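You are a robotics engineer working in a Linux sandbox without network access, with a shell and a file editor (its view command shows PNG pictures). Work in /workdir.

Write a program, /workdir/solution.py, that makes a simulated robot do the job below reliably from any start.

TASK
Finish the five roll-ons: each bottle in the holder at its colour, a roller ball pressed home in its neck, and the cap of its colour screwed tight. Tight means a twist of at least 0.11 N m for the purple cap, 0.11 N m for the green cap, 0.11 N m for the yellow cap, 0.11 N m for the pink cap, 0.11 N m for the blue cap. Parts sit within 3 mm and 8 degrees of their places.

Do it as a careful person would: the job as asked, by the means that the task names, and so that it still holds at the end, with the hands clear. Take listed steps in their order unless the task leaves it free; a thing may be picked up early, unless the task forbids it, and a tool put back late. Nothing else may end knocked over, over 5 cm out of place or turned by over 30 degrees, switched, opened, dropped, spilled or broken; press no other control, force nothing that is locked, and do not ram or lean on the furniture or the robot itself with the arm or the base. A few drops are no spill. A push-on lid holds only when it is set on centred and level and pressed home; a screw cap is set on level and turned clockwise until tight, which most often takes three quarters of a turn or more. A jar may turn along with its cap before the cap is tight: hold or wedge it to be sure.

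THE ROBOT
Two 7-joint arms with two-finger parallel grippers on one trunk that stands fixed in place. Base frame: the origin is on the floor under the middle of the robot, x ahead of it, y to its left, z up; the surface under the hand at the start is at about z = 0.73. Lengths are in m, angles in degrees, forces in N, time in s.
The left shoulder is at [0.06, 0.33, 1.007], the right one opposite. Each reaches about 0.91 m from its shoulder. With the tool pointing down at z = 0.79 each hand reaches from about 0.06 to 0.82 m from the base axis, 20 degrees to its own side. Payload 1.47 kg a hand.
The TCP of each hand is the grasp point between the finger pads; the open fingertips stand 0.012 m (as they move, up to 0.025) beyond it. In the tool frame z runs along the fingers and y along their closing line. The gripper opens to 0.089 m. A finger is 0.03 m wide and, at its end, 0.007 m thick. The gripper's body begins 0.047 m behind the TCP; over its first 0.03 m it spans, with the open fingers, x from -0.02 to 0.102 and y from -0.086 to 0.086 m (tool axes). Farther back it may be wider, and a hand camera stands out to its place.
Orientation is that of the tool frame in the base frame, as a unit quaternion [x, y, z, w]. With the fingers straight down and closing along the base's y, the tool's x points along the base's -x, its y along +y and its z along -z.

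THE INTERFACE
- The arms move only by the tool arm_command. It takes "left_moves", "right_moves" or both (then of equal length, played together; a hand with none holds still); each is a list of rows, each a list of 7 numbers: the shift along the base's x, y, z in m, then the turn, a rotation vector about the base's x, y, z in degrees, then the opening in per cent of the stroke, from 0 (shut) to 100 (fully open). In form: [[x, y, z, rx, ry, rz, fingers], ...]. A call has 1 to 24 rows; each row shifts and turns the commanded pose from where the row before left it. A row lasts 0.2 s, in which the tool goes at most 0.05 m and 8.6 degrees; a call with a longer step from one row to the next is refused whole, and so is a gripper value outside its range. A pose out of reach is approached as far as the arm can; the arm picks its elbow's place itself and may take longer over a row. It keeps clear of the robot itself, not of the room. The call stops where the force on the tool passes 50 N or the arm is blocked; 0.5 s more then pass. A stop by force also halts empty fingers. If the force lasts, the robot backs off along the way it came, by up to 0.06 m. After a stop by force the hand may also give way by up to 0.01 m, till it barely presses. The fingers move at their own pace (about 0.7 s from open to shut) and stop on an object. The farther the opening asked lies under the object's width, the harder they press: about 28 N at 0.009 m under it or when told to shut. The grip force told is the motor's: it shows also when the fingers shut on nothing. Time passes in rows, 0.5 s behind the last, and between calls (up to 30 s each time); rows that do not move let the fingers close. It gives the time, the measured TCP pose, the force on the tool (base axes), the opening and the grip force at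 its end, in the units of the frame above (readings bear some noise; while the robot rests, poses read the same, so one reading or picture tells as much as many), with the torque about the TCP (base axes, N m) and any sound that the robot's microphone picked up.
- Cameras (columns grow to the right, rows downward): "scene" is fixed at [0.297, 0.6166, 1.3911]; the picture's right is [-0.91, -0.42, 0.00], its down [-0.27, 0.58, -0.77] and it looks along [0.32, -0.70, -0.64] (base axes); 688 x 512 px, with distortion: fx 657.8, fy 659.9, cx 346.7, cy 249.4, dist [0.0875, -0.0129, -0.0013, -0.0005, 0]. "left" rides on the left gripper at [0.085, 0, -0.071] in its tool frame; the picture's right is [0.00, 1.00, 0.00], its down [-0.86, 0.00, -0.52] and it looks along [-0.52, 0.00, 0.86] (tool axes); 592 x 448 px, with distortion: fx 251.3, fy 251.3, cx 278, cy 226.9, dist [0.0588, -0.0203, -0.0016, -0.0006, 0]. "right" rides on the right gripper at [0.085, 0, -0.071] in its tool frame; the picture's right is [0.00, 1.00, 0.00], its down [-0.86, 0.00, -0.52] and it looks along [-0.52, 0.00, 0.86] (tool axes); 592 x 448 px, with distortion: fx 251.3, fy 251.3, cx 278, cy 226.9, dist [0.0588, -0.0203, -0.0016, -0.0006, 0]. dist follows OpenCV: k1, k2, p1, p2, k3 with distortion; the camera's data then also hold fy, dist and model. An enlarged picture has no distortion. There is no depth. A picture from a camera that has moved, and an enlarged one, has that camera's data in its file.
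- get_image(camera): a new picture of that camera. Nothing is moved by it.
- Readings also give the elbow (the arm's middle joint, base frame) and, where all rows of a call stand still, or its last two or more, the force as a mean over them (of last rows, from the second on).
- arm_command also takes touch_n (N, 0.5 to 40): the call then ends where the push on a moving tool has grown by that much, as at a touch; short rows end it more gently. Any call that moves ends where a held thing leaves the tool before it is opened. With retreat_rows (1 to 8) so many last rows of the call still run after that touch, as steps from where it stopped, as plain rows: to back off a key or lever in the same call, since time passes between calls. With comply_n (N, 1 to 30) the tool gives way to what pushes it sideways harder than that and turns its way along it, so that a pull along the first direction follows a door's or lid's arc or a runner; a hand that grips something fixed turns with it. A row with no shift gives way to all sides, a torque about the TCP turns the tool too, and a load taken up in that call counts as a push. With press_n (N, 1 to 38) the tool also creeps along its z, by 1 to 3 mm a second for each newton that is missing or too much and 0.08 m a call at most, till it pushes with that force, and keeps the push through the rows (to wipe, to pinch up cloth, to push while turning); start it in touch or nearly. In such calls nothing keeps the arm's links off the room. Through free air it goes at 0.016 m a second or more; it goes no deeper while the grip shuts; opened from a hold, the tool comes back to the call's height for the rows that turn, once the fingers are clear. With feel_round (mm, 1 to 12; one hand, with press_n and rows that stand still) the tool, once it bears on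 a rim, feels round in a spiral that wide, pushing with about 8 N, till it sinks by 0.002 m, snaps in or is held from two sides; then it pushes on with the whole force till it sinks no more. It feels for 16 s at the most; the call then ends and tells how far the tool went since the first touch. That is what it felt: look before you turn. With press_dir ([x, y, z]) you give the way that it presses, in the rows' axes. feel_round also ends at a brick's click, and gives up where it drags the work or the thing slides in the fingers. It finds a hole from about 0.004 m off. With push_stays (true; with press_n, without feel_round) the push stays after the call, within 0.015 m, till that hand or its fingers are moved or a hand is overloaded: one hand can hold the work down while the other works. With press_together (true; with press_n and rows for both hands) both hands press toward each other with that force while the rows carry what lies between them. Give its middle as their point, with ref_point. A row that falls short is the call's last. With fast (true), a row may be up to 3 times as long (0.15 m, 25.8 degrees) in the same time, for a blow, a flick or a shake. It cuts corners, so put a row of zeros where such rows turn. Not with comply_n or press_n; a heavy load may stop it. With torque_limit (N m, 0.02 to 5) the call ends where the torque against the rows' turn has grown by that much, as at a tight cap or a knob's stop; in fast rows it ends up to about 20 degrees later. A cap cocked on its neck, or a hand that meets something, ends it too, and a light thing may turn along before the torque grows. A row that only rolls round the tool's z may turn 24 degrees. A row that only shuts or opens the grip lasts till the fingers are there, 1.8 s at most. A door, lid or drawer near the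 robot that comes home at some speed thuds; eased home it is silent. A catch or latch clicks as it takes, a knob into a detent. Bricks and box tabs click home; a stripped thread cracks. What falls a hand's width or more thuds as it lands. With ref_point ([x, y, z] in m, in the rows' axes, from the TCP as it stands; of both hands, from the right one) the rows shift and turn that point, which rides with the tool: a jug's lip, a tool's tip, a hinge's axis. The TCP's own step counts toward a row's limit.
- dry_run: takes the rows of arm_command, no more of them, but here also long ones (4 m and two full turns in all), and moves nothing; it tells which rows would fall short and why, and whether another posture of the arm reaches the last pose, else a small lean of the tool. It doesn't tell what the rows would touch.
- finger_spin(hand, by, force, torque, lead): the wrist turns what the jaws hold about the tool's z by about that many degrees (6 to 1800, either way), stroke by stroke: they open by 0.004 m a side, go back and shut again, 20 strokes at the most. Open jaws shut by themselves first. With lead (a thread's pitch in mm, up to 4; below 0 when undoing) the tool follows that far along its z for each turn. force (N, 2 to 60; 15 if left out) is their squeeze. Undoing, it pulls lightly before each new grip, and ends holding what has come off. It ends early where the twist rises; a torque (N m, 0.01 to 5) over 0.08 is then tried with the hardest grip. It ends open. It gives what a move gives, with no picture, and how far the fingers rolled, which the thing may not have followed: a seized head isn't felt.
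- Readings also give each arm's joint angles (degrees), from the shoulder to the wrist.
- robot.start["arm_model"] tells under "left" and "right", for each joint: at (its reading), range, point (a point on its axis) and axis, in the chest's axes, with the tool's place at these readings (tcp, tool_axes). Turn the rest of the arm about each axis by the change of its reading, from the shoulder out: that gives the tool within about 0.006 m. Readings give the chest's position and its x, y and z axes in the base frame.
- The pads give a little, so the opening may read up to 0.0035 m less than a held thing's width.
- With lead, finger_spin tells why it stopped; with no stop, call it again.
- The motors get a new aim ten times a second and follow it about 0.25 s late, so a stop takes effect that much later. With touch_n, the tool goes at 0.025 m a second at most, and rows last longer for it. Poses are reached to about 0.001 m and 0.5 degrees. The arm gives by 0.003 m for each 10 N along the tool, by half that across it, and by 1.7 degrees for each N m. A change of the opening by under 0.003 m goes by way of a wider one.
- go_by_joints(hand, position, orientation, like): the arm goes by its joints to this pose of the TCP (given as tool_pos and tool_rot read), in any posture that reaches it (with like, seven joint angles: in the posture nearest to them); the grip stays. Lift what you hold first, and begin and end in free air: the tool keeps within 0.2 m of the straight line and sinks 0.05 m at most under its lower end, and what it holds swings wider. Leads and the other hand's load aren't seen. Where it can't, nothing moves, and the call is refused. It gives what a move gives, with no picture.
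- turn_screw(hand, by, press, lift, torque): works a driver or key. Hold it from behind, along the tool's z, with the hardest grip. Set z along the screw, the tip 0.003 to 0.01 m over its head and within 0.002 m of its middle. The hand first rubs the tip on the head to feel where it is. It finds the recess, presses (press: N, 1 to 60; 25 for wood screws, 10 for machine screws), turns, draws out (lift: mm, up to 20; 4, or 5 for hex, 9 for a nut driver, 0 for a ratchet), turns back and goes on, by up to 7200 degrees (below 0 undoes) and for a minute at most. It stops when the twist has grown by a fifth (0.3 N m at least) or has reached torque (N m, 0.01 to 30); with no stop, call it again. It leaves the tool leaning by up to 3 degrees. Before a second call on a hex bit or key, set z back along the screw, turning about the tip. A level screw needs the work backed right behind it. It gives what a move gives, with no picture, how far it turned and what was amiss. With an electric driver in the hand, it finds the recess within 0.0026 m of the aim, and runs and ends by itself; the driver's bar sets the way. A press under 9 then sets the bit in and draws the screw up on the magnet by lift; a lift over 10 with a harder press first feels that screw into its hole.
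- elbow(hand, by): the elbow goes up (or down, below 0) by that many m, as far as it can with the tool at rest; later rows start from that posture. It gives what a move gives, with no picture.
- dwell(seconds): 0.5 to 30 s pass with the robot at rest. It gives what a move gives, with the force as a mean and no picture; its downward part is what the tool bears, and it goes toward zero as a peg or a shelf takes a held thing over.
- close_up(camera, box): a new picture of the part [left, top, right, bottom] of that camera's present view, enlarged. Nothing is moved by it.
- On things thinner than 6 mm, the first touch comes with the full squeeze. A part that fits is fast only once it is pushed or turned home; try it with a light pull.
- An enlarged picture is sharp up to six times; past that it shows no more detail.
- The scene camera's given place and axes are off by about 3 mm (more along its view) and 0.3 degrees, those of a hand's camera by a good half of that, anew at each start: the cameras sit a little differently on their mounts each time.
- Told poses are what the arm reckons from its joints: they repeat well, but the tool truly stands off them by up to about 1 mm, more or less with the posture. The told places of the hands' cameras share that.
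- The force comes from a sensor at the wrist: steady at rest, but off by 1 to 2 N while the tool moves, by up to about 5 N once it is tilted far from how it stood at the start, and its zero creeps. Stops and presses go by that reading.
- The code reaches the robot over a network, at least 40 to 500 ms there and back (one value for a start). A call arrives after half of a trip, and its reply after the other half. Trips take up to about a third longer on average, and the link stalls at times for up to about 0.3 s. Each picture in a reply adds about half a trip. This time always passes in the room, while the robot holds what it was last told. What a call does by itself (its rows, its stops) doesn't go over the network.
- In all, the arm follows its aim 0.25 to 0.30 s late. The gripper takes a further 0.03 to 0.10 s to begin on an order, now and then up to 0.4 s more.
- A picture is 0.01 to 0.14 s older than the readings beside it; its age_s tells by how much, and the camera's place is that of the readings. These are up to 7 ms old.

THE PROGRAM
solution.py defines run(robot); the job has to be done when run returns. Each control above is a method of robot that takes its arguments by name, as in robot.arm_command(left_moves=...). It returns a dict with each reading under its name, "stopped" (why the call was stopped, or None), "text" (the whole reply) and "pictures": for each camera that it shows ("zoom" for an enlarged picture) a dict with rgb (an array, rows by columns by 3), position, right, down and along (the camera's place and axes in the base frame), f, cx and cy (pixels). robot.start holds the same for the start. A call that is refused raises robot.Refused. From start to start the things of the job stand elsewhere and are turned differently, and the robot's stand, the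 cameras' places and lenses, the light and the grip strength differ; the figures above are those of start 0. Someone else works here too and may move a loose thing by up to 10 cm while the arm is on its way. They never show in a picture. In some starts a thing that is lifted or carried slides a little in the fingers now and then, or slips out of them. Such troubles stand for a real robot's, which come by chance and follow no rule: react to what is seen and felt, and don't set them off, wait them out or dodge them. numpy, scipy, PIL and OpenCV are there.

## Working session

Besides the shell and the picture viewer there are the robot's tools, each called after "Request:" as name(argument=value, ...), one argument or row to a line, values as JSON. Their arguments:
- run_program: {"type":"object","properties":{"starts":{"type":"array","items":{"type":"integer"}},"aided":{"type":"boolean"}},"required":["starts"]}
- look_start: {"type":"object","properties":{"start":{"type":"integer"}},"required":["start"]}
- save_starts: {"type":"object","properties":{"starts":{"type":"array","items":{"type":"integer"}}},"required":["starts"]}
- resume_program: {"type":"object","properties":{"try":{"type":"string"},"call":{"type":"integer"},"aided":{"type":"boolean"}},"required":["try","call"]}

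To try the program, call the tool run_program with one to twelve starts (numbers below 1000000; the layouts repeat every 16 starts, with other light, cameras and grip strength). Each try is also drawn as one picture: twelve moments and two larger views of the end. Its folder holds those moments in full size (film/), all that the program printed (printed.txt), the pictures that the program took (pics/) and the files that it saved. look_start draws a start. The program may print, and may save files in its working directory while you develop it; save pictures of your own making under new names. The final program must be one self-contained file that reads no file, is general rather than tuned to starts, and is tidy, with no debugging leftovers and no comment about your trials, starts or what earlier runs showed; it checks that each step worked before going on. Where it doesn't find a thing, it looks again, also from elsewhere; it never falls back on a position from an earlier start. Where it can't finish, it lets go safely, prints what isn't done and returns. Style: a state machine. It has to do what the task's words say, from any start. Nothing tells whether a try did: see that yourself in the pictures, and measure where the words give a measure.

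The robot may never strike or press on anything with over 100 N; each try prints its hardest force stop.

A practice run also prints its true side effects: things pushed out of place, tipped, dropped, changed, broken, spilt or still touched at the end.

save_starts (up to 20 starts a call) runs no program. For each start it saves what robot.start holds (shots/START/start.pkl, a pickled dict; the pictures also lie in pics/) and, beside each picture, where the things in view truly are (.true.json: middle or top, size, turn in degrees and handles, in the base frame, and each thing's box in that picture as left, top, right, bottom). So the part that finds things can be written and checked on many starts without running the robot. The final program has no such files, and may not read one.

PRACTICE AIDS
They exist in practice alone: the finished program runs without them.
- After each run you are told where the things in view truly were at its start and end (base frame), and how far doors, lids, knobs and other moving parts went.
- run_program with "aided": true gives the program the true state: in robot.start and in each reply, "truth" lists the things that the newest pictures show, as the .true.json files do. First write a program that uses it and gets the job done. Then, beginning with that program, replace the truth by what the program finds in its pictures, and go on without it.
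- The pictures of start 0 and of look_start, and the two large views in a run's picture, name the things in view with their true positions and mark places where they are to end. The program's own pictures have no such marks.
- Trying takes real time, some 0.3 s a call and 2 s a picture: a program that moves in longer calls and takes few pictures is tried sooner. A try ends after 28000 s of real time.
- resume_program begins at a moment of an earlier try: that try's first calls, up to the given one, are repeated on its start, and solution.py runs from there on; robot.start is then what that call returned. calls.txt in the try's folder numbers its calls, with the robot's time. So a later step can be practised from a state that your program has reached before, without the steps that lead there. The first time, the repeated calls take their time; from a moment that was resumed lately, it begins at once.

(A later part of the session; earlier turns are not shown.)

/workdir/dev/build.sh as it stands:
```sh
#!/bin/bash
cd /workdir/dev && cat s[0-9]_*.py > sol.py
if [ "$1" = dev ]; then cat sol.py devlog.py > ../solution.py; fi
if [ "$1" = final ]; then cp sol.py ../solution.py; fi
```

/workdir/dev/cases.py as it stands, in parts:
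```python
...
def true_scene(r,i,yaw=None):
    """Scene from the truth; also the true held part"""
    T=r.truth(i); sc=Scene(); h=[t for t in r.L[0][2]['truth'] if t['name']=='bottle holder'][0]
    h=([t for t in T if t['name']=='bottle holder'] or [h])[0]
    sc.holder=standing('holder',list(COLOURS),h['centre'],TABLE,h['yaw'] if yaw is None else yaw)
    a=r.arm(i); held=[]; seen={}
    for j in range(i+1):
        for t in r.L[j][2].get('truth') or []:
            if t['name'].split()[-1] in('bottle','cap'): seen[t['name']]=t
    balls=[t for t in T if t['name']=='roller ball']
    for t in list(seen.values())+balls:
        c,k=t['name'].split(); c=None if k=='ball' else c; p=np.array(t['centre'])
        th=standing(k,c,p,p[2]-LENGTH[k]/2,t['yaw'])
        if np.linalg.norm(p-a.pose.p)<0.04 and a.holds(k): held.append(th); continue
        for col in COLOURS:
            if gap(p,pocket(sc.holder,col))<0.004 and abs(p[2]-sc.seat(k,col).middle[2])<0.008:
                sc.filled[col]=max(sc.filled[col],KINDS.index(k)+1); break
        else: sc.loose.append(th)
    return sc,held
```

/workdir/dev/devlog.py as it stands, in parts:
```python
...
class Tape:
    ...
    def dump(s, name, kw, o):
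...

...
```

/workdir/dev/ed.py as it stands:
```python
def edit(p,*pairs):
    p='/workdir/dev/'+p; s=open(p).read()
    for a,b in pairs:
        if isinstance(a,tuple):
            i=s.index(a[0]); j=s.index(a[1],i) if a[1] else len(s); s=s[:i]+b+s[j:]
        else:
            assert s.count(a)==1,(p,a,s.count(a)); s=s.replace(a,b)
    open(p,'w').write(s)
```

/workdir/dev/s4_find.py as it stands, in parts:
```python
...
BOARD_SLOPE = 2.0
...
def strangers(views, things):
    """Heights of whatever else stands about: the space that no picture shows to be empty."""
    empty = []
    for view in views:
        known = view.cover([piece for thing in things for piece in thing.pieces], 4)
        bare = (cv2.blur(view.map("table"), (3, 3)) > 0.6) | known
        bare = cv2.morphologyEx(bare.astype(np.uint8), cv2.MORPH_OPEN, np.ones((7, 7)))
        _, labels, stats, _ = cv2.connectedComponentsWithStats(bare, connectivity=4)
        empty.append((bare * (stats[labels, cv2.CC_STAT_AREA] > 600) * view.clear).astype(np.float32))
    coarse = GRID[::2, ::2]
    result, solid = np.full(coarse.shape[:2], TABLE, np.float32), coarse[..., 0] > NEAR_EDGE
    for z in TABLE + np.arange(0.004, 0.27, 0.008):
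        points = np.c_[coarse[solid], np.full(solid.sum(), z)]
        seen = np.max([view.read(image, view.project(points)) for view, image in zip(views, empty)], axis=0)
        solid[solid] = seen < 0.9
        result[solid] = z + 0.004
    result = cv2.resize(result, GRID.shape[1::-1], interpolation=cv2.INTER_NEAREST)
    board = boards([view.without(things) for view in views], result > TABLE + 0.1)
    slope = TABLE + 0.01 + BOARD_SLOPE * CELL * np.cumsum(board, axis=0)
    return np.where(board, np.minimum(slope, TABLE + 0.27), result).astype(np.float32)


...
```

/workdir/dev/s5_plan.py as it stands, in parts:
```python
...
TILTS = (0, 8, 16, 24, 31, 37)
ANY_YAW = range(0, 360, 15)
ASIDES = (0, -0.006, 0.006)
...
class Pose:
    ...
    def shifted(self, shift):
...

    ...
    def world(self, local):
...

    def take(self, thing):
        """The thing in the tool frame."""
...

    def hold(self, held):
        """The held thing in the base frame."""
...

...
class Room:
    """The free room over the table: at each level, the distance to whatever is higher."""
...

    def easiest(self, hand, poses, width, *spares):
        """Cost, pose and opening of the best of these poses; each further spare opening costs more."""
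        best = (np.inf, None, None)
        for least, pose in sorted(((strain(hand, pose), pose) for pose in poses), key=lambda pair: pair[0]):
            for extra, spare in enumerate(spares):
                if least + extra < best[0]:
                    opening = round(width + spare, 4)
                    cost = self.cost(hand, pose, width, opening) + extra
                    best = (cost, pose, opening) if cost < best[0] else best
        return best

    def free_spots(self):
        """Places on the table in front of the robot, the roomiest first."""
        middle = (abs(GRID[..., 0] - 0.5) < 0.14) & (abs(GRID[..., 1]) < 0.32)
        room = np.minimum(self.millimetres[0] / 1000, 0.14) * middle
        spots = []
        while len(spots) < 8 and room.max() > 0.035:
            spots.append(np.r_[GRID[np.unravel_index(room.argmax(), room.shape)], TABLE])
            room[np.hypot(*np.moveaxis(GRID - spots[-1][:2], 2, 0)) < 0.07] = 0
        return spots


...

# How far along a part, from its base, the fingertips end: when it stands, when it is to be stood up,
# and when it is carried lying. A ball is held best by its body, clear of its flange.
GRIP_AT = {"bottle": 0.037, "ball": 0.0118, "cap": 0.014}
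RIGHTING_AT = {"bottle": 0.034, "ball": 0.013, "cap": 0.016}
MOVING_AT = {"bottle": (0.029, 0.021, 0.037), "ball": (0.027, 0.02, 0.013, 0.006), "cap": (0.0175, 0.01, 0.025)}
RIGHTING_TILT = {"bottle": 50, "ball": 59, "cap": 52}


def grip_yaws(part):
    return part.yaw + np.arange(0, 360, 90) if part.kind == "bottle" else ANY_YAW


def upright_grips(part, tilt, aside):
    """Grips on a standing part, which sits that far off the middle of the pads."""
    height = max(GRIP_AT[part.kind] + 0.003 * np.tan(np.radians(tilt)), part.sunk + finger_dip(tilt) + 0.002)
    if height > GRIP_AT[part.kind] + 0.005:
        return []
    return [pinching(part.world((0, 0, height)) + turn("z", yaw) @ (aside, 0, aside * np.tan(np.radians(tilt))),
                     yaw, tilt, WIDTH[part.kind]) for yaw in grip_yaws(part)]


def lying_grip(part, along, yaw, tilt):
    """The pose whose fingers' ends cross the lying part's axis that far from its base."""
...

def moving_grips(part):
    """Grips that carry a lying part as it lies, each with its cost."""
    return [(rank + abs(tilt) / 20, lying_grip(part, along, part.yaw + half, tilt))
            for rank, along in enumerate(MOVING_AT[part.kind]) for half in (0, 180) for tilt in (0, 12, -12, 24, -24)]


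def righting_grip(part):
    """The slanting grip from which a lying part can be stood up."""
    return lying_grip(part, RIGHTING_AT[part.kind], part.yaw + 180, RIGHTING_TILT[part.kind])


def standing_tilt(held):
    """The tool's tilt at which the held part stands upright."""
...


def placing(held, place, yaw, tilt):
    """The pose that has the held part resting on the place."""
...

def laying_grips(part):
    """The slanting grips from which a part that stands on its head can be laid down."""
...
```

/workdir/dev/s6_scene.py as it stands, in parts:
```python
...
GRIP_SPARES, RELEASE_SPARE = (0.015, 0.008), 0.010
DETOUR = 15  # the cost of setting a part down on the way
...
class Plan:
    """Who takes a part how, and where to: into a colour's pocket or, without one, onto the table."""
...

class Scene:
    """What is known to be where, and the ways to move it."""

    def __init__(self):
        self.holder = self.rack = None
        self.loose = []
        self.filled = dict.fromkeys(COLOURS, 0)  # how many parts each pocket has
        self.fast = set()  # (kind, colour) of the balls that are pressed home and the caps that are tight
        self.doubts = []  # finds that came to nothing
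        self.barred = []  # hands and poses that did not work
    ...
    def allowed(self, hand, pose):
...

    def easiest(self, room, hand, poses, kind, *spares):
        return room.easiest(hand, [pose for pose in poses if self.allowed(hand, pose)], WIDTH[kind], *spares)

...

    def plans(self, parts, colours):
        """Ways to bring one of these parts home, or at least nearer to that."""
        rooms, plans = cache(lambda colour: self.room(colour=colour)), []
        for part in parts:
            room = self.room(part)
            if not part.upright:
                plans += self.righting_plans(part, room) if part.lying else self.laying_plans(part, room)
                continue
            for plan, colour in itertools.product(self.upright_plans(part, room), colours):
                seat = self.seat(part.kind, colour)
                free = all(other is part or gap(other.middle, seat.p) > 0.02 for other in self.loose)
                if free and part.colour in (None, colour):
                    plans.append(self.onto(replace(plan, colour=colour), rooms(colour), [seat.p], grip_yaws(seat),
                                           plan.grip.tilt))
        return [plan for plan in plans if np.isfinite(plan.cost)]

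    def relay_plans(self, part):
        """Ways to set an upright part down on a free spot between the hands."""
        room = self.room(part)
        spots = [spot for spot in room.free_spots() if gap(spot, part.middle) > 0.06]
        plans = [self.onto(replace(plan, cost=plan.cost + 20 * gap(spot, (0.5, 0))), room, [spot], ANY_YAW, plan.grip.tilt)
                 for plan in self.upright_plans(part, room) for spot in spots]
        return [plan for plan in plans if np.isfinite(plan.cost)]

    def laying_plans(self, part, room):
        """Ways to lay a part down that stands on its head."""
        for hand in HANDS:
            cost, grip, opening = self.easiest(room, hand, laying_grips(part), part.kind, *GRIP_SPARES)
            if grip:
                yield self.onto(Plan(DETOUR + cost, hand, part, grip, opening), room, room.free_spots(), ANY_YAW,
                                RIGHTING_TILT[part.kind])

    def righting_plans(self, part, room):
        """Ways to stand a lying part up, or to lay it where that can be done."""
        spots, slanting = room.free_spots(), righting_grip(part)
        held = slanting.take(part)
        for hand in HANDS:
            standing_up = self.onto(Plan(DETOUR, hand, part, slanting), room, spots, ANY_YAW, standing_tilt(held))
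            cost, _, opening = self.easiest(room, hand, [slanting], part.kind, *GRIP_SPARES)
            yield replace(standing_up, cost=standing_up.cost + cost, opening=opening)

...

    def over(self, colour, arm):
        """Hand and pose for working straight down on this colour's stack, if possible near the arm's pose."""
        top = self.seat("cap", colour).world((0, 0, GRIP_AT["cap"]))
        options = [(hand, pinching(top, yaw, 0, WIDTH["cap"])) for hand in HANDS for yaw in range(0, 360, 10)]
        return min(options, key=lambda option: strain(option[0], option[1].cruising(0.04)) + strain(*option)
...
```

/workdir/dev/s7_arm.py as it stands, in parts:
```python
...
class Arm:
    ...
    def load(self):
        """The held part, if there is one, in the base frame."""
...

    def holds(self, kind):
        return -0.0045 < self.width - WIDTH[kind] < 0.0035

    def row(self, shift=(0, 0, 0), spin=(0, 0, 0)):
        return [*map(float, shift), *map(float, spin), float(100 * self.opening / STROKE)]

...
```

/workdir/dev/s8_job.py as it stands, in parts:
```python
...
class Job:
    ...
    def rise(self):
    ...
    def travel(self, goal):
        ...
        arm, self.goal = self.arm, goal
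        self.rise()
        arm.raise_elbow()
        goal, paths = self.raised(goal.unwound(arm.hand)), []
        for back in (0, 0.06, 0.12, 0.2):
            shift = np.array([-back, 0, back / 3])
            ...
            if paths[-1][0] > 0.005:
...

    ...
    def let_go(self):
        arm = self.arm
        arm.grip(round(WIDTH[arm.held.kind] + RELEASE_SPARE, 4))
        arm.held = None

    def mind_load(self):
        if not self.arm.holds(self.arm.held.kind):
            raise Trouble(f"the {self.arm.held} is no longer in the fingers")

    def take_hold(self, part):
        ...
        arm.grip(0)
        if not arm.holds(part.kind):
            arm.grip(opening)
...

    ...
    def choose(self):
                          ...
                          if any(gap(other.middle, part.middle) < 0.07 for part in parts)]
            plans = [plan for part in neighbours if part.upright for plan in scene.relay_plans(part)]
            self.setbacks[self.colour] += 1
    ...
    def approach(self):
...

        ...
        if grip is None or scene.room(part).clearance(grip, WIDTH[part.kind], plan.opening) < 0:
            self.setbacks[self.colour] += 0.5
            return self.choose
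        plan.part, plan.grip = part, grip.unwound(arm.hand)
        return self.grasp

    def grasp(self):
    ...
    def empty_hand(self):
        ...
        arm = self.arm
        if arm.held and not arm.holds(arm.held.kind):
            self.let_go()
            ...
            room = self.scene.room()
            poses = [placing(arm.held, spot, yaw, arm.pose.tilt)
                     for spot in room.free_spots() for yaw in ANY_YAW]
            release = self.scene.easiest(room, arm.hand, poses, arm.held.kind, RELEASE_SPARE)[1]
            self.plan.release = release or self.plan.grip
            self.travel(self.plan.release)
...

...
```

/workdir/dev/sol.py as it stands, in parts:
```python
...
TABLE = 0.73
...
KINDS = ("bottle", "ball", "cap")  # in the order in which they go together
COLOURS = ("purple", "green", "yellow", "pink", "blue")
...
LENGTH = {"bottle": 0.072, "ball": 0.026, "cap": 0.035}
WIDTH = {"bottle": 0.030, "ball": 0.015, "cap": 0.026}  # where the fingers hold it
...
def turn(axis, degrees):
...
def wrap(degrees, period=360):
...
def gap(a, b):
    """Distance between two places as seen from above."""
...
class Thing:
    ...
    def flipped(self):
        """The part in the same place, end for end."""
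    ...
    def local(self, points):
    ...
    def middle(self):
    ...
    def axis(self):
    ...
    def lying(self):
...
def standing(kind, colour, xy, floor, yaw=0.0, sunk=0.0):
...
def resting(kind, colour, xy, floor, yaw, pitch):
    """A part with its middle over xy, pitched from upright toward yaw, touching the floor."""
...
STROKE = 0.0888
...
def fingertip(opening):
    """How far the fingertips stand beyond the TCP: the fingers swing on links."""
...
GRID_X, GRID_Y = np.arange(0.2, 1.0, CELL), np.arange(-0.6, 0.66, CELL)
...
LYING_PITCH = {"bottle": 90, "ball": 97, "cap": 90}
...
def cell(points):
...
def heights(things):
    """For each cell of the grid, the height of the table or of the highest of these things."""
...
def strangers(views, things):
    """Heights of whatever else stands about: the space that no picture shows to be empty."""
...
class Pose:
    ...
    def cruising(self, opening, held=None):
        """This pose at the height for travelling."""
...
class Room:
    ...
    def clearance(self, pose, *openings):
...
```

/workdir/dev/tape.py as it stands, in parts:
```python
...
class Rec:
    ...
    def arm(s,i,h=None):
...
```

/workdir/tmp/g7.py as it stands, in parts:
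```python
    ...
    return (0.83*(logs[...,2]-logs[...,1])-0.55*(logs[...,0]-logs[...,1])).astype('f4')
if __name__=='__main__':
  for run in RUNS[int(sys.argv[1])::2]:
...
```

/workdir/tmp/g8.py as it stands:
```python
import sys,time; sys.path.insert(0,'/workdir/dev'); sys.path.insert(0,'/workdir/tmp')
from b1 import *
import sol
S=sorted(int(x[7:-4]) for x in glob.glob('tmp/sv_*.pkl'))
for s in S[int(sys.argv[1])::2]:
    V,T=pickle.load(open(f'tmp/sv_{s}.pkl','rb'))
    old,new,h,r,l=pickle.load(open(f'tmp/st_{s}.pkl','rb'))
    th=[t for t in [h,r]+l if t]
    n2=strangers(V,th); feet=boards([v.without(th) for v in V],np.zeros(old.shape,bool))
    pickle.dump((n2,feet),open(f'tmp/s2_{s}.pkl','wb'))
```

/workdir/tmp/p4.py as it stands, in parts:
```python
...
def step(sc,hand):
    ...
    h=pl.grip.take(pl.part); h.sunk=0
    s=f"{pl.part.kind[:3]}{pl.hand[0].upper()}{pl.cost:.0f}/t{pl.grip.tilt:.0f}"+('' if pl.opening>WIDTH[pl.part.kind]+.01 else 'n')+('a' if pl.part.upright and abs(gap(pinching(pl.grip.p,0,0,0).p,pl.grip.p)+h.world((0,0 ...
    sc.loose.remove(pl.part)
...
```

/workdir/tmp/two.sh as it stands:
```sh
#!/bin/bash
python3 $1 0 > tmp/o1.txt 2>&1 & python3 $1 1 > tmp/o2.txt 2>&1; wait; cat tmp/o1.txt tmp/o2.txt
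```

View /workdir/tmp/a.png

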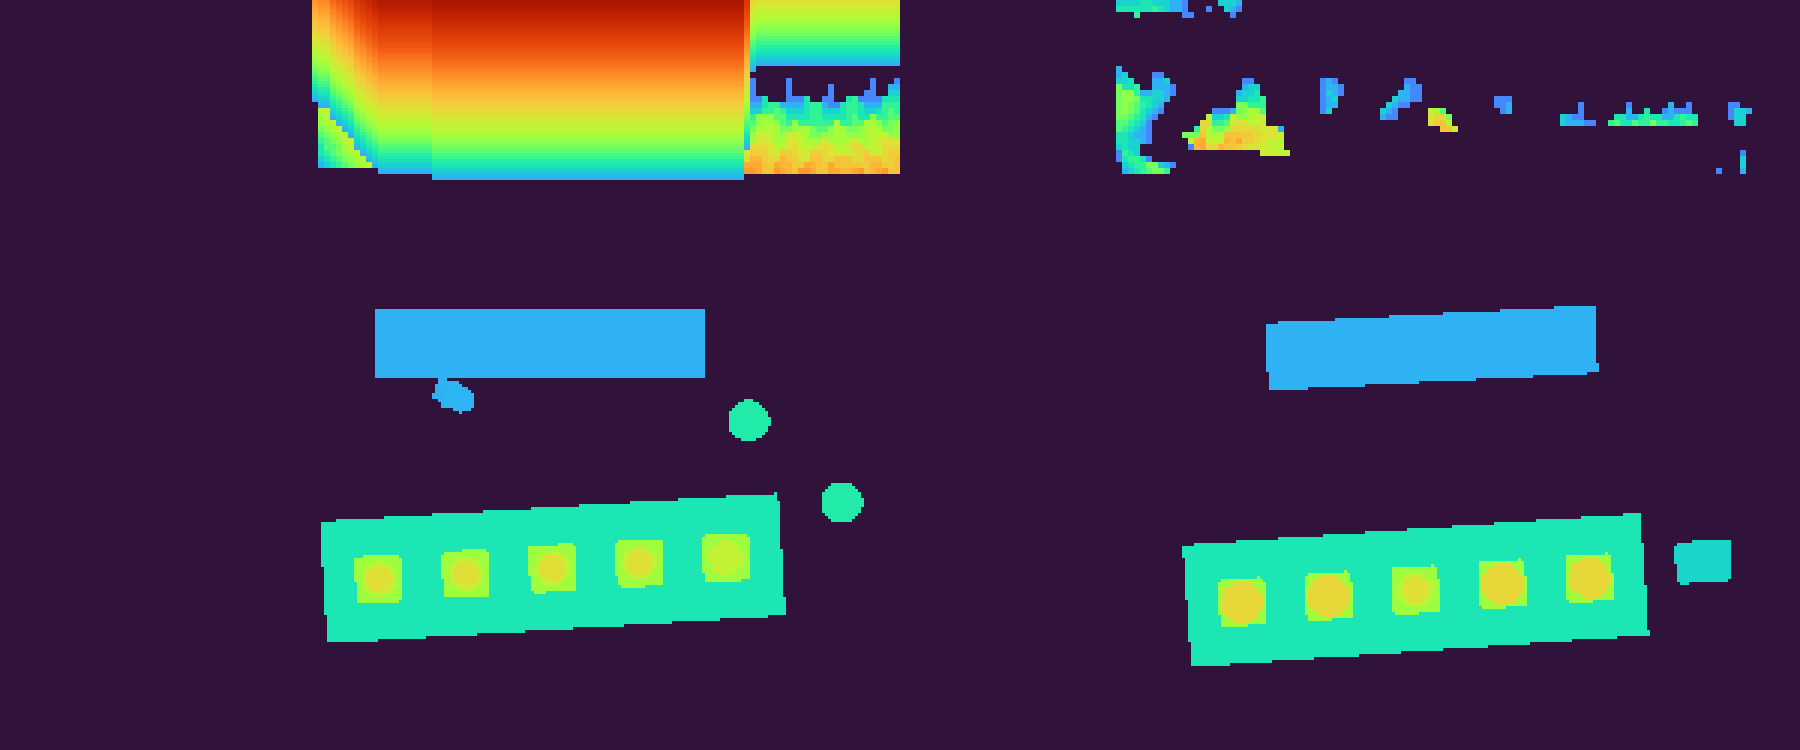

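```bash
cd /workdir/dev && cat > /tmp/e.py <<'EOF'
from ed import edit
edit('s5_plan.py',
 (('# How far along a part, from its base','def grip_yaws'),'''# How far along a part, from its base, the fingertips end: when it stands, when it is to be stood up,
# and when it is carried lying. A ball is held best by its body, clear of its flange.
GRIP_AT = {"bottle": 0.037, "ball": 0.0118, "cap": 0.014}
RIGHTING_AT = {"bottle": 0.034, "ball": 0.013, "cap": 0.016}
MOVING_AT = {"bottle": 0.029, "ball": 0.027, "cap": 0.0175}
BODY_AT = {"bottle": 0.029, "ball": 0.015, "cap": 0.0175}  # the middle of what there is to hold
RIGHTING_TILT = {"bottle": 50, "ball": 59, "cap": 52}


def span(held):
    """How wide a part in the tool frame is along the closing line."""
    along = min(abs(held.axis[1]), 1)
    return round(LENGTH[held.kind] * along + WIDTH[held.kind] * np.sqrt(1 - along ** 2), 3)


'''),
 ('''    """Grips on a standing part, which sits that far off the middle of the pads."""
''','''    """Grips on a part that stands on either end, which sits that far off the middle of the pads."""
    part = part if part.upright else part.flipped()
'''),
 (('def moving_grips(part):','def righting_grip'),'''def moving_grips(part):
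    """Grips that carry a lying part as it lies, each with its cost: least for those straight across it."""
    body, best = part.world((0, 0, BODY_AT[part.kind])), part.world((0, 0, MOVING_AT[part.kind]))
    for angle, tilt, aside in itertools.product(ANY_YAW, (0, 12, -12, 24, -24), 0.006 * np.arange(-2, 3)):
        shift = turn("z", part.yaw + angle) @ (aside, 0, 0)
        grip = lying_grip(part, BODY_AT[part.kind], part.yaw + angle, tilt).shifted(shift)
        x, _, z = (body - grip.p) @ grip.R
        if abs(x) < 0.013 and z < fingertip(WIDTH[part.kind]) - 0.003:
            yield 100 * gap(body + shift, best) + abs(tilt) / 20 + 4 * (angle % 180 != 0), grip


'''),
 (('    def easiest(self, hand, poses, width, *spares):','    def free_spots'),'''    def easiest(self, hand, poses, width, openings):
        """Cost, pose and opening of the best of these poses; each further opening costs more."""
        best = (np.inf, None, None)
        for least, pose in sorted(((strain(hand, pose), pose) for pose in poses), key=lambda pair: pair[0]):
            for extra, opening in enumerate(openings):
                if least + extra < best[0]:
                    cost = self.cost(hand, pose, width, opening) + extra
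                    best = (cost, pose, opening) if cost < best[0] else best
        return best

'''))
edit('s6_scene.py',
 (('    def easiest(self, room, hand','    def plans('),'''    def taking(self, room, hand, part, grips, cost):
        """A plan that leads nowhere yet, with the easiest of these grips; they all span the part alike."""
        grips = [grip for grip in grips if self.allowed(hand, grip)]
        openings = [min(span(grip.take(part)) + spare, STROKE) for grip in grips[:1] for spare in GRIP_SPARES]
        extra, grip, opening = room.easiest(hand, grips, WIDTH[part.kind], openings)
        return Plan(cost + extra, hand, part, grip, opening)

    def releasing(self, room, hand, held, places, yaws, tilt):
        """Cost and pose of the easiest way to set the held part on one of these places."""
        poses = [placing(held, place, yaw, tilt) for place in places for yaw in yaws]
        poses = [pose for pose in poses if self.allowed(hand, pose)]
        return room.easiest(hand, poses, WIDTH[held.kind], [span(held) + RELEASE_SPARE])[:2]

    def onto(self, plan, room, places, yaws, tilt):
        """The plan, carried on to setting its part on one of these places."""
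        cost, release = self.releasing(room, plan.hand, plan.grip.take(plan.part), places, yaws, tilt)
        return replace(plan, cost=plan.cost + cost, release=release)

    def upright_plans(self, part, room):
        """The best grip on a standing part for each hand and tilt."""
        for hand, tilt in itertools.product(HANDS, TILTS):
            yield from cheapest(self.taking(room, hand, part, upright_grips(part, tilt, aside),
                                            tilt / 20 + 1.5 * (aside != 0)) for aside in ASIDES)[:1]

'''),
 (('    def plans(self','    def over('),'''    def plans(self, parts, colours):
        """Ways to bring one of these parts home, or at least nearer to that."""
        rooms, plans = cache(lambda colour: self.room(colour=colour)), []
        for part in parts:
            room = self.room(part)
            if not part.upright:
                plans += self.righting_plans(part, room) if part.lying else self.laying_plans(part, room)
                continue
            for plan, colour in itertools.product(self.upright_plans(part, room), colours):
                seat = self.seat(part.kind, colour)
                free = all(other is part or gap(other.middle, seat.p) > 0.02 for other in self.loose)
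                if free and part.colour in (None, colour):
                    plans.append(self.onto(replace(plan, colour=colour), rooms(colour), [seat.p], grip_yaws(seat),
                                           plan.grip.tilt))
        return cheapest(plans)

    def relay_plans(self, part):
        """Ways to set a standing part down on a free spot between the hands."""
        room = self.room(part)
        spots = [spot for spot in room.free_spots() if gap(spot, part.middle) > 0.06]
        return cheapest(self.onto(replace(plan, cost=plan.cost + 20 * gap(spot, (0.5, 0))), room, [spot], ANY_YAW,
                                  plan.grip.tilt) for plan in self.upright_plans(part, room) for spot in spots)

    def laying_plans(self, part, room):
        """Ways to lay a part down that stands on its head."""
        for plan in cheapest(self.taking(room, hand, part, laying_grips(part), DETOUR) for hand in HANDS):
            yield self.onto(plan, room, room.free_spots(), ANY_YAW, RIGHTING_TILT[part.kind])

    def righting_plans(self, part, room):
        """Ways to stand a lying part up, or else to lay it where that can be done."""
        spots, slanting = room.free_spots(), righting_grip(part)
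        held = slanting.take(part)
        direct = cheapest(self.onto(plan, room, spots, ANY_YAW, standing_tilt(held)) for plan in
                          cheapest(self.taking(room, hand, part, [slanting], DETOUR) for hand in HANDS))
        yield from direct
        if direct and direct[0].cost < DETOUR + 6:
            return
        berths = cheapest(self.onto(Plan(DETOUR + 4, hand, part, slanting), room, [spot], ANY_YAW[n:n + 3], slanting.tilt)
                          for hand in HANDS for spot in spots[:5] for n in range(0, len(ANY_YAW), 3))
        grips = list(moving_grips(part))
        for hand in HANDS:
            takings = cheapest(self.taking(room, hand, part, [grip], cost) for cost, grip in grips)
            for plan, berth in itertools.product(takings[:6], berths[:24]):
                laid = berth.release.hold(held)
                yield self.onto(replace(plan, cost=plan.cost + 2 * berth.cost - DETOUR - 4), room,
                                [np.r_[laid.middle[:2], TABLE]], [plan.grip.yaw + laid.yaw - part.yaw], plan.grip.tilt)

'''),
 ('''class Scene:
''','''def cheapest(plans):
    """The plans that can be done, the cheapest first."""
    return sorted((plan for plan in plans if np.isfinite(plan.cost)), key=lambda plan: plan.cost)


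class Scene:
'''))
edit('s7_arm.py',
 (('    def holds(self, kind):','    def row('),'''    def holds(self, held):
        """Whether the fingers stand as they do on this part, given in the tool frame."""
        return WIDTH[held.kind] - 0.0045 < self.width < span(held) + 0.0035

'''))
edit('s8_job.py',
 ('arm.grip(round(WIDTH[arm.held.kind] + RELEASE_SPARE, 4))','arm.grip(min(span(arm.held) + RELEASE_SPARE, STROKE))'),
 ('self.arm.holds(self.arm.held.kind)','self.arm.holds(self.arm.held)'),
 ('if not arm.holds(part.kind):','if not arm.holds(arm.pose.take(part)):'),
 ('not arm.holds(arm.held.kind):','not arm.holds(arm.held):'),
 ('for part in neighbours if part.upright for plan','for part in neighbours if not part.lying for plan'),
 ('''        self.rise()
        return self.choose

    def check(''','''        self.setbacks[self.colour] += 0.5
        self.rise()
        return self.choose

    def check('''),
 ('''            poses = [placing(arm.held, spot, yaw, arm.pose.tilt)
                     for spot in room.free_spots() for yaw in ANY_YAW]
            release = self.scene.easiest(room, arm.hand, poses, arm.held.kind, RELEASE_SPARE)[1]
''','''            _, release = self.scene.releasing(room, arm.hand, arm.held, room.free_spots(), ANY_YAW, arm.pose.tilt)
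'''))
EOF
PYTHONPATH=. python3 /tmp/e.py && ./build.sh && cd .. && sed -i 's/and a.holds(k)/and abs(a.width-WIDTH[k])<.004/' dev/cases.py && cat > tmp/p5.py <<'EOF'
# Monte Carlo: a fallen part at a random place of a scene; does a chain of plans bring it home?
import sys,time,pickle; sys.path.insert(0,'/workdir/dev'); sys.path.insert(0,'/workdir/tmp')
from data import *
def scene(s):
    sc=Scene(); _,_,sc.holder,sc.rack,sc.loose=pickle.load(open(f'/workdir/tmp/st_{s}.pkl','rb')); sc.strangers=pickle.load(open(f'/workdir/tmp/s2_{s}.pkl','rb'))[0]; sc.overhead=Room(sc.strangers); return sc
def step(sc,hand):
    level=min(sc.filled.values()); colours=[c for c in COLOURS if sc.filled[c]==level]
    parts=[p for p in sc.loose if p.kind==KINDS[level]]
    plans=sc.plans(parts,colours)
    if not plans:
        nb=[o for o in sc.loose if any(gap(o.middle,p.middle)<0.07 for p in parts)]
        plans=[pl for p in nb if not p.lying for pl in sc.relay_plans(p)]
    if not plans: return None,'STUCK '+str([(str(p),p.middle.round(3),round(p.yaw),p.axis[2].round()) for p in parts])
    pl=min(plans,key=lambda p:p.cost+0.5*(p.hand!=hand))
    h=pl.grip.take(pl.part); h.sunk=0
    s=f"{pl.part.kind[:3]}{pl.hand[0].upper()}{pl.cost:.0f}/t{pl.grip.tilt:.0f}"+('' if pl.opening>span(h)+.01 else 'n')+('K' if span(h)>WIDTH[h.kind]+.001 else '')+('' if pl.colour else '>')
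    sc.loose.remove(pl.part)
    if pl.colour: sc.filled[pl.colour]+=1
    else:
        p=pl.release.hold(h); sc.loose.append(resting(p.kind,p.colour,p.middle,TABLE,p.yaw,LYING_PITCH[p.kind] if p.lying else 0 if p.upright else 180))
    return pl,s
def chain(sc,level,n=7):
    out=[]; hand='left'
    for k in range(n):
        if min(sc.filled.values())>level: return True,out
        pl,txt=step(sc,hand); out.append(txt)
        if not pl: break
        hand=pl.hand
    return False,out
if __name__=='__main__':
    w=int(sys.argv[1]); rng=np.random.default_rng(w)
    sc=Scene(); sc.holder,sc.rack,sc.loose,sc.strangers,sc.filled=pickle.load(open(f'tmp/hard_{18+w}.pkl','rb')); t0=time.time(); print(chain(sc,min(sc.filled.values())),round(time.time()-t0))
    ok=0;N=60
    for n in range(N):
        s=int(rng.integers(16)); sc=scene(s); level=int(rng.choice([0,1,1,2,2])); kind=KINDS[level]
        mine=[p for p in sc.loose if p.kind==kind]; src=mine[rng.integers(5)]; col=src.colour or COLOURS[rng.integers(5)]
        sc.loose=[p for p in sc.loose if KINDS.index(p.kind)>level]; sc.filled={c:level+(c!=col) for c in COLOURS}
        H=np.maximum(sc.strangers,heights(sc.fixtures+sc.loose))>TABLE
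        while True:
            p=resting(kind,src.colour,src.middle[:2]+rng.normal(0,.035,2),TABLE,rng.uniform(0,360),180 if kind=='cap' and rng.random()<.35 else LYING_PITCH[kind])
            if not (H&(heights([p])>TABLE)).any(): break
        sc.loose.append(p); t0=time.time(); r,out=chain(sc,level); ok+=r
        if not r or len(out)>3 or 'K' in ''.join(out): print(s,r,' '.join(out),round(time.time()-t0),flush=True)
    print(ok,'of',N)
EOF
time tmp/two.sh tmp/p5.py
```

```text
(True, ['balL28/t0K>', 'balR16/t59>', 'balR0/t0']) 1
4 True balL29/t24K> balL16/t59> balL0/t0 1
11 True capL16/t-38> capR22/t0> capR16/t52> capR0/t0 1
1 True capR17/t-38> capR22/t0> capL16/t52> capL0/t0 1
0 True capR16/t-38> capR22/t0> capL16/t52> capL0/t0 1
3 True capR16/t-38> capL22/t0> capR16/t52> capR0/t0 1
7 True capR17/t-38> capR22/t0> capL16/t52> capL0/t0 1
5 True capR16/t-38> capL23/t0> capL16/t52> capL0/t0 1
1 False STUCK [('roller ball', array([ 0.749, -0.013,  0.738]), -59, np.float64(-0.0))] 0
12 True capR16/t-38> capR22/t0> capL16/t52> capL0/t0 1
3 True balR32/t0nK> balR16/t59> balR0/t0 1
3 True capR16/t-38> capL22/t0> capR16/t52> capR0/t0 1
14 False STUCK [('roller ball', array([0.757, 0.109, 0.738]), 69, np.float64(-0.0))] 0
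58 of 60
(True, ['capR23/t-12>', 'capR16/t52>', 'capR0/t0']) 1
7 True capR17/t-38> capR22/t0> capL16/t52> capL0/t0 1
12 True capR16/t-38> capR22/t0> capL16/t52> capL0/t0 1
8 True capR16/t-38> capR22/t0> capL16/t52> capL0/t0 1
3 True capR16/t-38> capL22/t0> capR16/t52> capR0/t0 1
15 True capR16/t-38> capR22/t0> capL16/t52> capL0/t0 1
12 False STUCK [('roller ball', array([0.758, 0.064, 0.738]), 2, np.float64(-0.0))] 0
10 True balL31/t12K> balL16/t59> balL0/t0 1
8 True botL26/t0K> botL16/t50> botL0/t0 1
15 True capR17/t-38> capR22/t0> capL16/t52> capL0/t0 1
15 True capR17/t-38> capR22/t0> capL16/t52> capL0/t0 1
14 True capR18/t-38> capR22/t0> capL16/t52> capL0/t0 1
7 True capR16/t-38> capR22/t0> capL16/t52> capL0/t0 1
7 True capR16/t-38> capR22/t0> capL16/t52> capL0/t0 1
1 True balL31/t12K> balR16/t59> balR0/t8 1
59 of 60
real	0m57.997s
user	1m54.020s
sys	0m0.731s
```

```bash
cd /workdir && cat > tmp/p6.py <<'EOF'
from p5 import *
from collections import Counter
for s,xy,yaw in ((1,(0.749,-0.013),-59),(14,(0.757,0.109),69),(12,(0.758,0.064),2)):
    sc=scene(s); sc.loose=[p for p in sc.loose if p.kind=='cap']; p=resting('ball',None,xy,TABLE,yaw,97); sc.loose.append(p); room=sc.room(p)
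    j=cell(p.middle)[1]; print(s,'rack',sc.rack.p,'board at',GRID_X[np.argmax((sc.strangers[:,j]>TABLE)&(GRID_X>.72))])
    rows=[]
    for c,g in moving_grips(p):
        st=min(max(strain(h,g),strain(h,g.cruising(.03))) for h in HANDS); cl=room.clearance(g,.015,span(g.take(p))+.008)
        rows.append((round(cl*1000,1),round(st,1),round(wrap(g.yaw)),g.tilt,((p.world((0,0,.015))-g.p)@g.R*1000).round(1)[[0,2]].tolist()))
    print(len(rows),'reachable',sum(np.isfinite(r[1]) for r in rows),'clear',sum(r[0]>0 for r in rows))
    print(sorted([r for r in rows if np.isfinite(r[1])])[::-1][:5]); print(sorted(rows)[::-1][:5])
EOF
python3 tmp/p6.py | sed 's/np.float64//g'
```

```text
1 rack [0.66932536 0.03801127 0.73      ] board at 0.7680000000000005
360 reachable 27 clear 9
[(-1.5, (3.8), 151, -24, [10.6, 19.4]), (-1.5, (3.3), 151, -24, [5.1, 21.8]), (-1.5, (0.1), 1, 24, [-5.1, 21.8]), (-1.5, (0.1), 1, 24, [-10.6, 19.4]), (-1.5, (0.1), -14, 24, [-10.6, 19.4])]
[(9.0, inf, -179, 0, [-12.0, 19.0]), (6.5, inf, 166, 0, [-12.0, 19.0]), (5.0, inf, -164, 0, [-12.0, 19.0]), (3.0, inf, -179, 0, [-6.0, 19.0]), (0.5, inf, 166, 0, [-6.0, 19.0])]
14 rack [0.66995529 0.04119073 0.73      ] board at 0.7760000000000005
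360 reachable 52 clear 7
[(-1.5, (3.7), -141, -12, [-0.7, 21.6]), (-1.5, (3.5), -126, -24, [5.1, 21.8]), (-1.5, (3.2), 54, 24, [-5.1, 21.8]), (-1.5, (1.3), -141, -24, [5.1, 21.8]), (-1.5, (0.5), 39, 24, [-5.1, 21.8])]
[(7.0, inf, 174, 0, [-12.0, 19.0]), (7.0, inf, -171, 0, [-12.0, 19.0]), (4.5, inf, 159, 0, [-12.0, 19.0]), (2.5, inf, -156, 0, [-12.0, 19.0]), (1.0, inf, 174, 0, [-6.0, 19.0])]
12 rack [ 0.6710365  -0.00764058  0.73      ] board at 0.7740000000000005
360 reachable 32 clear 3
[(-1.5, (2.0), -148, -24, [5.1, 21.8]), (-1.5, (1.1), 32, 24, [-5.1, 21.8]), (-1.5, (0.2), 17, 24, [-5.1, 21.8]), (-1.5, (0.1), 2, 24, [-5.1, 21.8]), (-1.5, (0.0), -13, 24, [-5.1, 21.8])]
[(5.0, inf, -178, 0, [-12.0, 19.0]), (3.0, inf, 167, 0, [-12.0, 19.0]), (1.0, inf, -163, 0, [-12.0, 19.0]), (-1.0, inf, -178, 0, [-6.0, 19.0]), (-1.5, inf, 167, -12, [5.1, 20.4])]
```

```bash
cd /workdir/dev && cat > /tmp/e.py <<'EOF'
from ed import edit
edit('s4_find.py',('slope = TABLE + 0.01 + BOARD_SLOPE','slope = TABLE + BOARD_SLOPE'))
edit('s6_scene.py',
 (('    def laying_plans(self','    def over('),'''    def berths(self, part, room):
        """Ways for the part to lie on a free spot so that it can be stood up, each with its cost."""
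        flat = resting(part.kind, part.colour, part.p, TABLE, 0, LYING_PITCH[part.kind])
        held, berths = righting_grip(flat).take(flat), []
        for hand, spot, first in itertools.product(HANDS, room.free_spots()[:5], range(0, 360, 45)):
            cost, grip = self.releasing(room, hand, held, [spot], range(first, first + 45, 15), RIGHTING_TILT[part.kind])
            if grip:
                berths.append((cost, grip.hold(held)))
        return berths

    def to_berths(self, plans, part, room, tilt=None):
        """The plans, carried on to laying the part so that it can be stood up."""
        for plan, (cost, laid) in itertools.product(plans, self.berths(part, room)):
            level = replace(plan.grip, yaw=0, tilt=tilt or plan.grip.tilt)
            yaw = laid.yaw - level.hold(plan.grip.take(part)).yaw
            yield self.onto(replace(plan, cost=plan.cost + cost), room, [np.r_[laid.middle[:2], TABLE]], [yaw], level.tilt)

    def laying_plans(self, part, room):
        """Ways to lay a part down that stands on its head."""
        plans = cheapest(self.taking(room, hand, part, laying_grips(part), DETOUR) for hand in HANDS)
        tilt = RIGHTING_TILT[part.kind]
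        yield from self.to_berths(plans, part, room, tilt)
        for plan in plans:
            yield self.onto(replace(plan, cost=plan.cost + DETOUR), room, room.free_spots(), ANY_YAW, tilt)

    def righting_plans(self, part, room):
        """Ways to stand a lying part up, or else to lay it where that can be done."""
        slanting, grips = righting_grip(part), list(moving_grips(part))
        for hand in HANDS:
            for plan in cheapest([self.taking(room, hand, part, [slanting], DETOUR)]):
                yield self.onto(plan, room, room.free_spots(), ANY_YAW, standing_tilt(slanting.take(part)))
            plans = cheapest(self.taking(room, hand, part, [grip], DETOUR + 5 + cost) for cost, grip in grips)
            yield from self.to_berths(plans[:5], part, room)

'''))
EOF
PYTHONPATH=. python3 /tmp/e.py && ./build.sh && cd .. && tmp/two.sh tmp/g8.py && time tmp/two.sh tmp/p5.py
```

```text
(True, ['balL27/t0K>', 'balR16/t59>', 'balR0/t0']) 1
4 True balL28/t24K> balL16/t59> balL0/t0 1
3 True capR31/t-38> capL22/t0> capR16/t52> capR0/t0 1
5 True capR31/t-38> capL22/t0> capL16/t52> capL0/t0 1
1 True balL29/t24K> balR16/t59> balR0/t0 1
3 False capR5/t8> STUCK [('roller ball', array([ 0.761, -0.135,  0.738]), -84, np.float64(-0.0))] 1
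0 True balR30/t24K> balL16/t59> balL0/t0 1
10 True capR31/t-38> capR22/t0> capL16/t52> capL0/t0 1
3 True capR31/t-38> capL22/t0> capR16/t52> capR0/t0 1
2 False STUCK [('roller ball', array([ 0.767, -0.21 ,  0.738]), 86, np.float64(-0.0))] 0
58 of 60
(True, ['capR23/t-12>', 'capR16/t52>', 'capR0/t0']) 1
13 False STUCK [('roller ball', array([0.757, 0.148, 0.738]), 10, np.float64(-0.0))] 0
12 False STUCK [('roller ball', array([ 0.636, -0.005,  0.738]), 101, np.float64(-0.0))] 0
0 True balL30/t24K> balR16/t59> balR0/t0 1
10 True capR31/t-38> capR22/t0> capL16/t52> capL0/t0 1
6 False STUCK [('roller ball', array([0.802, 0.013, 0.738]), -85, np.float64(-0.0))] 0
11 True balR31/t0K> balR16/t59> balR1/t8 1
10 True capR31/t-38> capR22/t0> capL16/t52> capL0/t0 1
1 True balL31/t12K> balL17/t59> balL0/t0 1
57 of 60
real	1m15.009s
user	2m26.788s
sys	0m0.490s
```

```bash
cd /workdir && for r in runs/00[89]_* runs/01[01456]_*; do grep -n "no longer" $r/dev.txt 2>/dev/null | while IFS=: read n rest; do echo "== $r $rest"; sed -n "1,${n}p" $r/dev.txt | grep refit | tail -1 | cut -c1-170; k=$(echo "$rest" | sed 's/.*the \(.*\) is no longer.*/\1/'); sed -n "${n},\$p" $r/dev.txt | grep -A16 -m1 SURVEY >/dev/null; sed -n "${n},\$p" $r/dev.txt | grep -v "refit\|held\|seated\|PLAN\|!!" | grep -m3 "  $k \[" | cut -c1-170; done; done
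```

```text
== runs/011_start0 [ 463  847.0]   !! Trouble the roller ball is no longer in the fingers
[ 459  834.7]     refit roller ball [0.3591 0.2825 0.7384] yaw -179 tilt 97.0 score 0.86 | err [ 0.1 -0.5  0.4] true yaw 101 tilt 97
[ 487  882.1]      roller ball [0.3848 0.282  0.7384] yaw 174 tilt 97.0 score 0.87 | err [-4.2  1.   0.4] true yaw 100 tilt 97
[ 515  932.6]      roller ball [0.3868 0.2817 0.7384] yaw 5 tilt 97.0 score 0.90 | err [-2.2  0.7  0.4] true yaw 100 tilt 97
```

```bash
cd /workdir && grep -h "!!" runs/01[146]_*/dev.txt | sed 's/^\[[^]]*\] *//; s/purple\|green\|yellow\|pink\|blue/X/' | sort | uniq -c; grep -n "!!" runs/01[146]_*/dev.txt | grep -v "not where" | cut -c1-150
```

```text
      4 !! OutOfReach the right arm does not get to its place
      2 !! Trouble no ball for the X roll-on is to be seen
      1 !! Trouble no bottle for the X roll-on is to be seen
      3 !! Trouble the X bottle does not go in
      2 !! Trouble the fingers did not shut on the X cap
      2 !! Trouble the fingers did not shut on the roller ball
      2 !! Trouble the holder is not where it was
      1 !! Trouble the left arm was stopped on its way: stopped in row 1 (left hand): the held thing left the tool; the commanded pose is now the measured one
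      1 !! Trouble the left arm was stopped on its way: stopped in row 14 (left hand): the held thing left the tool; the commanded pose is now the measured one
      1 !! Trouble the left arm was stopped on its way: stopped in row 7 (left hand): the held thing left the tool; the commanded pose is now the measured one
      1 !! Trouble the left arm was stopped on its way: stopped in row 8 (left hand): the held thing left the tool; the commanded pose is now the measured one
      1 !! Trouble the left arm was stopped on its way: stopped in row 9 (left hand): the held thing left the tool; the commanded pose is now the measured one
      1 !! Trouble the right arm was stopped on its way: stopped in row 7 (right hand): the held thing left the tool; the commanded pose is now the measured one
      1 !! Trouble the roller ball is no longer in the fingers
     10 !! Trouble the roller ball is not where it was
     13 !! Trouble there is no way to take the roller ball
runs/011_start0/dev.txt:111:[ 150  258.7]   !! Trouble the blue bottle does not go in
runs/011_start0/dev.txt:259:[ 340  606.5]   !! Trouble the left arm was stopped on its way: stopped in row 14 (left hand): the held thing left the too
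runs/011_start0/dev.txt:319:[ 435  793.2]   !! OutOfReach the right arm does not get to its place
runs/011_start0/dev.txt:337:[ 463  847.0]   !! Trouble the roller ball is no longer in the fingers
runs/011_start0/dev.txt:341:[ 464  847.9]   !! Trouble the left arm was stopped on its way: stopped in row 1 (left hand): the held thing left the tool
runs/011_start0/dev.txt:362:[ 494  898.0]   !! OutOfReach the right arm does not get to its place
runs/011_start1/dev.txt:216:[ 276  443.7]   !! OutOfReach the right arm does not get to its place
runs/011_start2/dev.txt:190:[ 242  409.8]   !! Trouble there is no way to take the roller ball
runs/011_start3/dev.txt:141:[ 184  287.6]   !! Trouble the fingers did not shut on the roller ball
runs/011_start3/dev.txt:225:[ 293  466.0]   !! Trouble there is no way to take the roller ball
runs/011_start3/dev.txt:264:[ 359  568.8]   !! Trouble there is no way to take the roller ball
runs/011_start3/dev.txt:274:[ 377  598.7]   !! Trouble no ball for the green roll-on is to be seen
runs/014_start12/dev.txt:143:[ 186  284.9]   !! Trouble the fingers did not shut on the roller ball
runs/014_start14/dev.txt:217:[ 280  531.9]   !! Trouble there is no way to take the roller ball
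runs/014_start14/dev.txt:235:[ 305  575.3]   !! Trouble there is no way to take the roller ball
runs/014_start14/dev.txt:281:[ 370  697.9]   !! Trouble there is no way to take the roller ball
runs/014_start14/dev.txt:291:[ 388  733.6]   !! Trouble no ball for the blue roll-on is to be seen
runs/014_start14/dev.txt:313:[ 419  796.5]   !! Trouble there is no way to take the roller ball
runs/014_start14/dev.txt:324:[ 439  833.7]   !! Trouble there is no way to take the roller ball
runs/014_start14/dev.txt:335:[ 457  869.9]   !! Trouble there is no way to take the roller ball
runs/014_start15/dev.txt:265:[ 334  654.4]   !! Trouble the fingers did not shut on the yellow cap
runs/014_start8/dev.txt:88:[ 115  192.2]   !! Trouble the left arm was stopped on its way: stopped in row 8 (left hand): the held thing left the tool;
runs/014_start8/dev.txt:127:[ 165  277.4]   !! Trouble no bottle for the green roll-on is to be seen
runs/014_start8/dev.txt:185:[ 248  437.6]   !! Trouble the right arm was stopped on its way: stopped in row 7 (right hand): the held thing left the to
runs/014_start8/dev.txt:324:[ 426  753.9]   !! Trouble there is no way to take the roller ball
runs/014_start8/dev.txt:335:[ 446  784.8]   !! Trouble there is no way to take the roller ball
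runs/014_start8/dev.txt:375:[ 512  896.6]   !! Trouble there is no way to take the roller ball
runs/014_start8/dev.txt:386:[ 530  927.0]   !! Trouble there is no way to take the roller ball
runs/016_start16/dev.txt:55:[  70  112.7]   !! Trouble the left arm was stopped on its way: stopped in row 9 (left hand): the held thing left the tool
runs/016_start16/dev.txt:342:[ 431  736.6]   !! Trouble the fingers did not shut on the pink cap
runs/016_start17/dev.txt:115:[ 152  294.3]   !! Trouble the yellow bottle does not go in
runs/016_start17/dev.txt:242:[ 315  628.2]   !! OutOfReach the right arm does not get to its place
runs/016_start23/dev.txt:115:[ 152  236.2]   !! Trouble the yellow bottle does not go in
runs/016_start23/dev.txt:145:[ 194  311.3]   !! Trouble the left arm was stopped on its way: stopped in row 7 (left hand): the held thing left the too
```

```bash
cd /workdir && cat > tmp/p7.py <<'EOF'
from p5 import *
w=int(sys.argv[1]); rng=np.random.default_rng(w); ok=0; N=150; bad=[]
for n in range(N):
    s=int(rng.integers(16)); sc=scene(s); level=1; kind='ball'
    mine=[p for p in sc.loose if p.kind==kind]; src=mine[rng.integers(5)]; col=COLOURS[rng.integers(5)]
    sc.loose=[p for p in sc.loose if KINDS.index(p.kind)>level]; sc.filled={c:level+(c!=col) for c in COLOURS}
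    H=np.maximum(sc.strangers,heights(sc.fixtures+sc.loose))>TABLE
    while True:
        if w: p=resting(kind,None,src.middle[:2]+rng.normal(0,.025,2),TABLE,rng.uniform(0,360),LYING_PITCH[kind]); G=H
        else: a=rng.uniform(0,6.28); p=standing(kind,None,src.middle[:2]+rng.uniform(.03,.1)*np.array([np.cos(a),np.sin(a)]),TABLE); G=cv2.dilate(H.astype('u1'),np.ones((7,7)))>0
        if not (G&(heights([p])>TABLE)).any(): break
    sc.loose.append(p); t0=time.time(); r,out=chain(sc,level); ok+=r
    if not r:
        j=cell(p.middle)[1]; b=GRID_X[np.argmax((sc.strangers[:,j]>TABLE)&(GRID_X>.72))]
        bad.append((s,p)); print(s,p.middle[:2].round(3),round(p.yaw),'to board',round(b-p.middle[0],3),'rack',sc.rack.local(p.middle)[:2].round(3),'holder',sc.holder.local(p.middle)[:2].round(3),len(out),flush=True)
print(ok,'of',N); pickle.dump(bad,open(f'tmp/bad_{w}.pkl','wb'))
EOF
time tmp/two.sh tmp/p7.py
```

```text
15 [ 0.669 -0.127] 0 to board 0.161 rack [-0.103  0.039] holder [0.097 0.056] 1
149 of 150
0 [ 0.691 -0.052] -69 to board 0.135 rack [-0.024  0.043] holder [0.065 0.059] 1
3 [ 0.76  -0.138] 7 to board 0.014 rack [-0.088 -0.089] holder [0.111 0.248] 2
6 [ 0.84  -0.032] 119 to board 0.03 rack [-0.023 -0.07 ] holder [ 0.089 -0.268] 1
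3 [ 0.698 -0.046] 133 to board 0.076 rack [ 0.008 -0.032] holder [0.014 0.193] 1
5 [ 0.67  -0.198] -28 to board 0.282 rack [ 0.19 -0.  ] holder [0.197 0.172] 1
5 [ 0.678 -0.241] -65 to board 0.274 rack [0.233 0.008] holder [0.24 0.18] 1
13 [0.758 0.067] -16 to board 0.016 rack [0.022 0.087] holder [-0.019  0.223] 1
4 [ 0.763 -0.041] -104 to board 0.011 rack [ 0.021 -0.093] holder [-0.182 -0.246] 1
15 [ 0.67  -0.061] -39 to board 0.16 rack [-0.038  0.037] holder [0.031 0.059] 1
11 [0.669 0.277] -25 to board 0.099 rack [-0.104  0.114] holder [ 0.157 -0.219] 1
0 [ 0.699 -0.105] 83 to board 0.127 rack [-0.077  0.039] holder [0.118 0.061] 1
6 [ 0.846 -0.027] -125 to board 0.024 rack [-0.018 -0.076] holder [ 0.096 -0.27 ] 1
138 of 150
real	3m1.300s
user	4m24.997s
sys	0m0.924s
```

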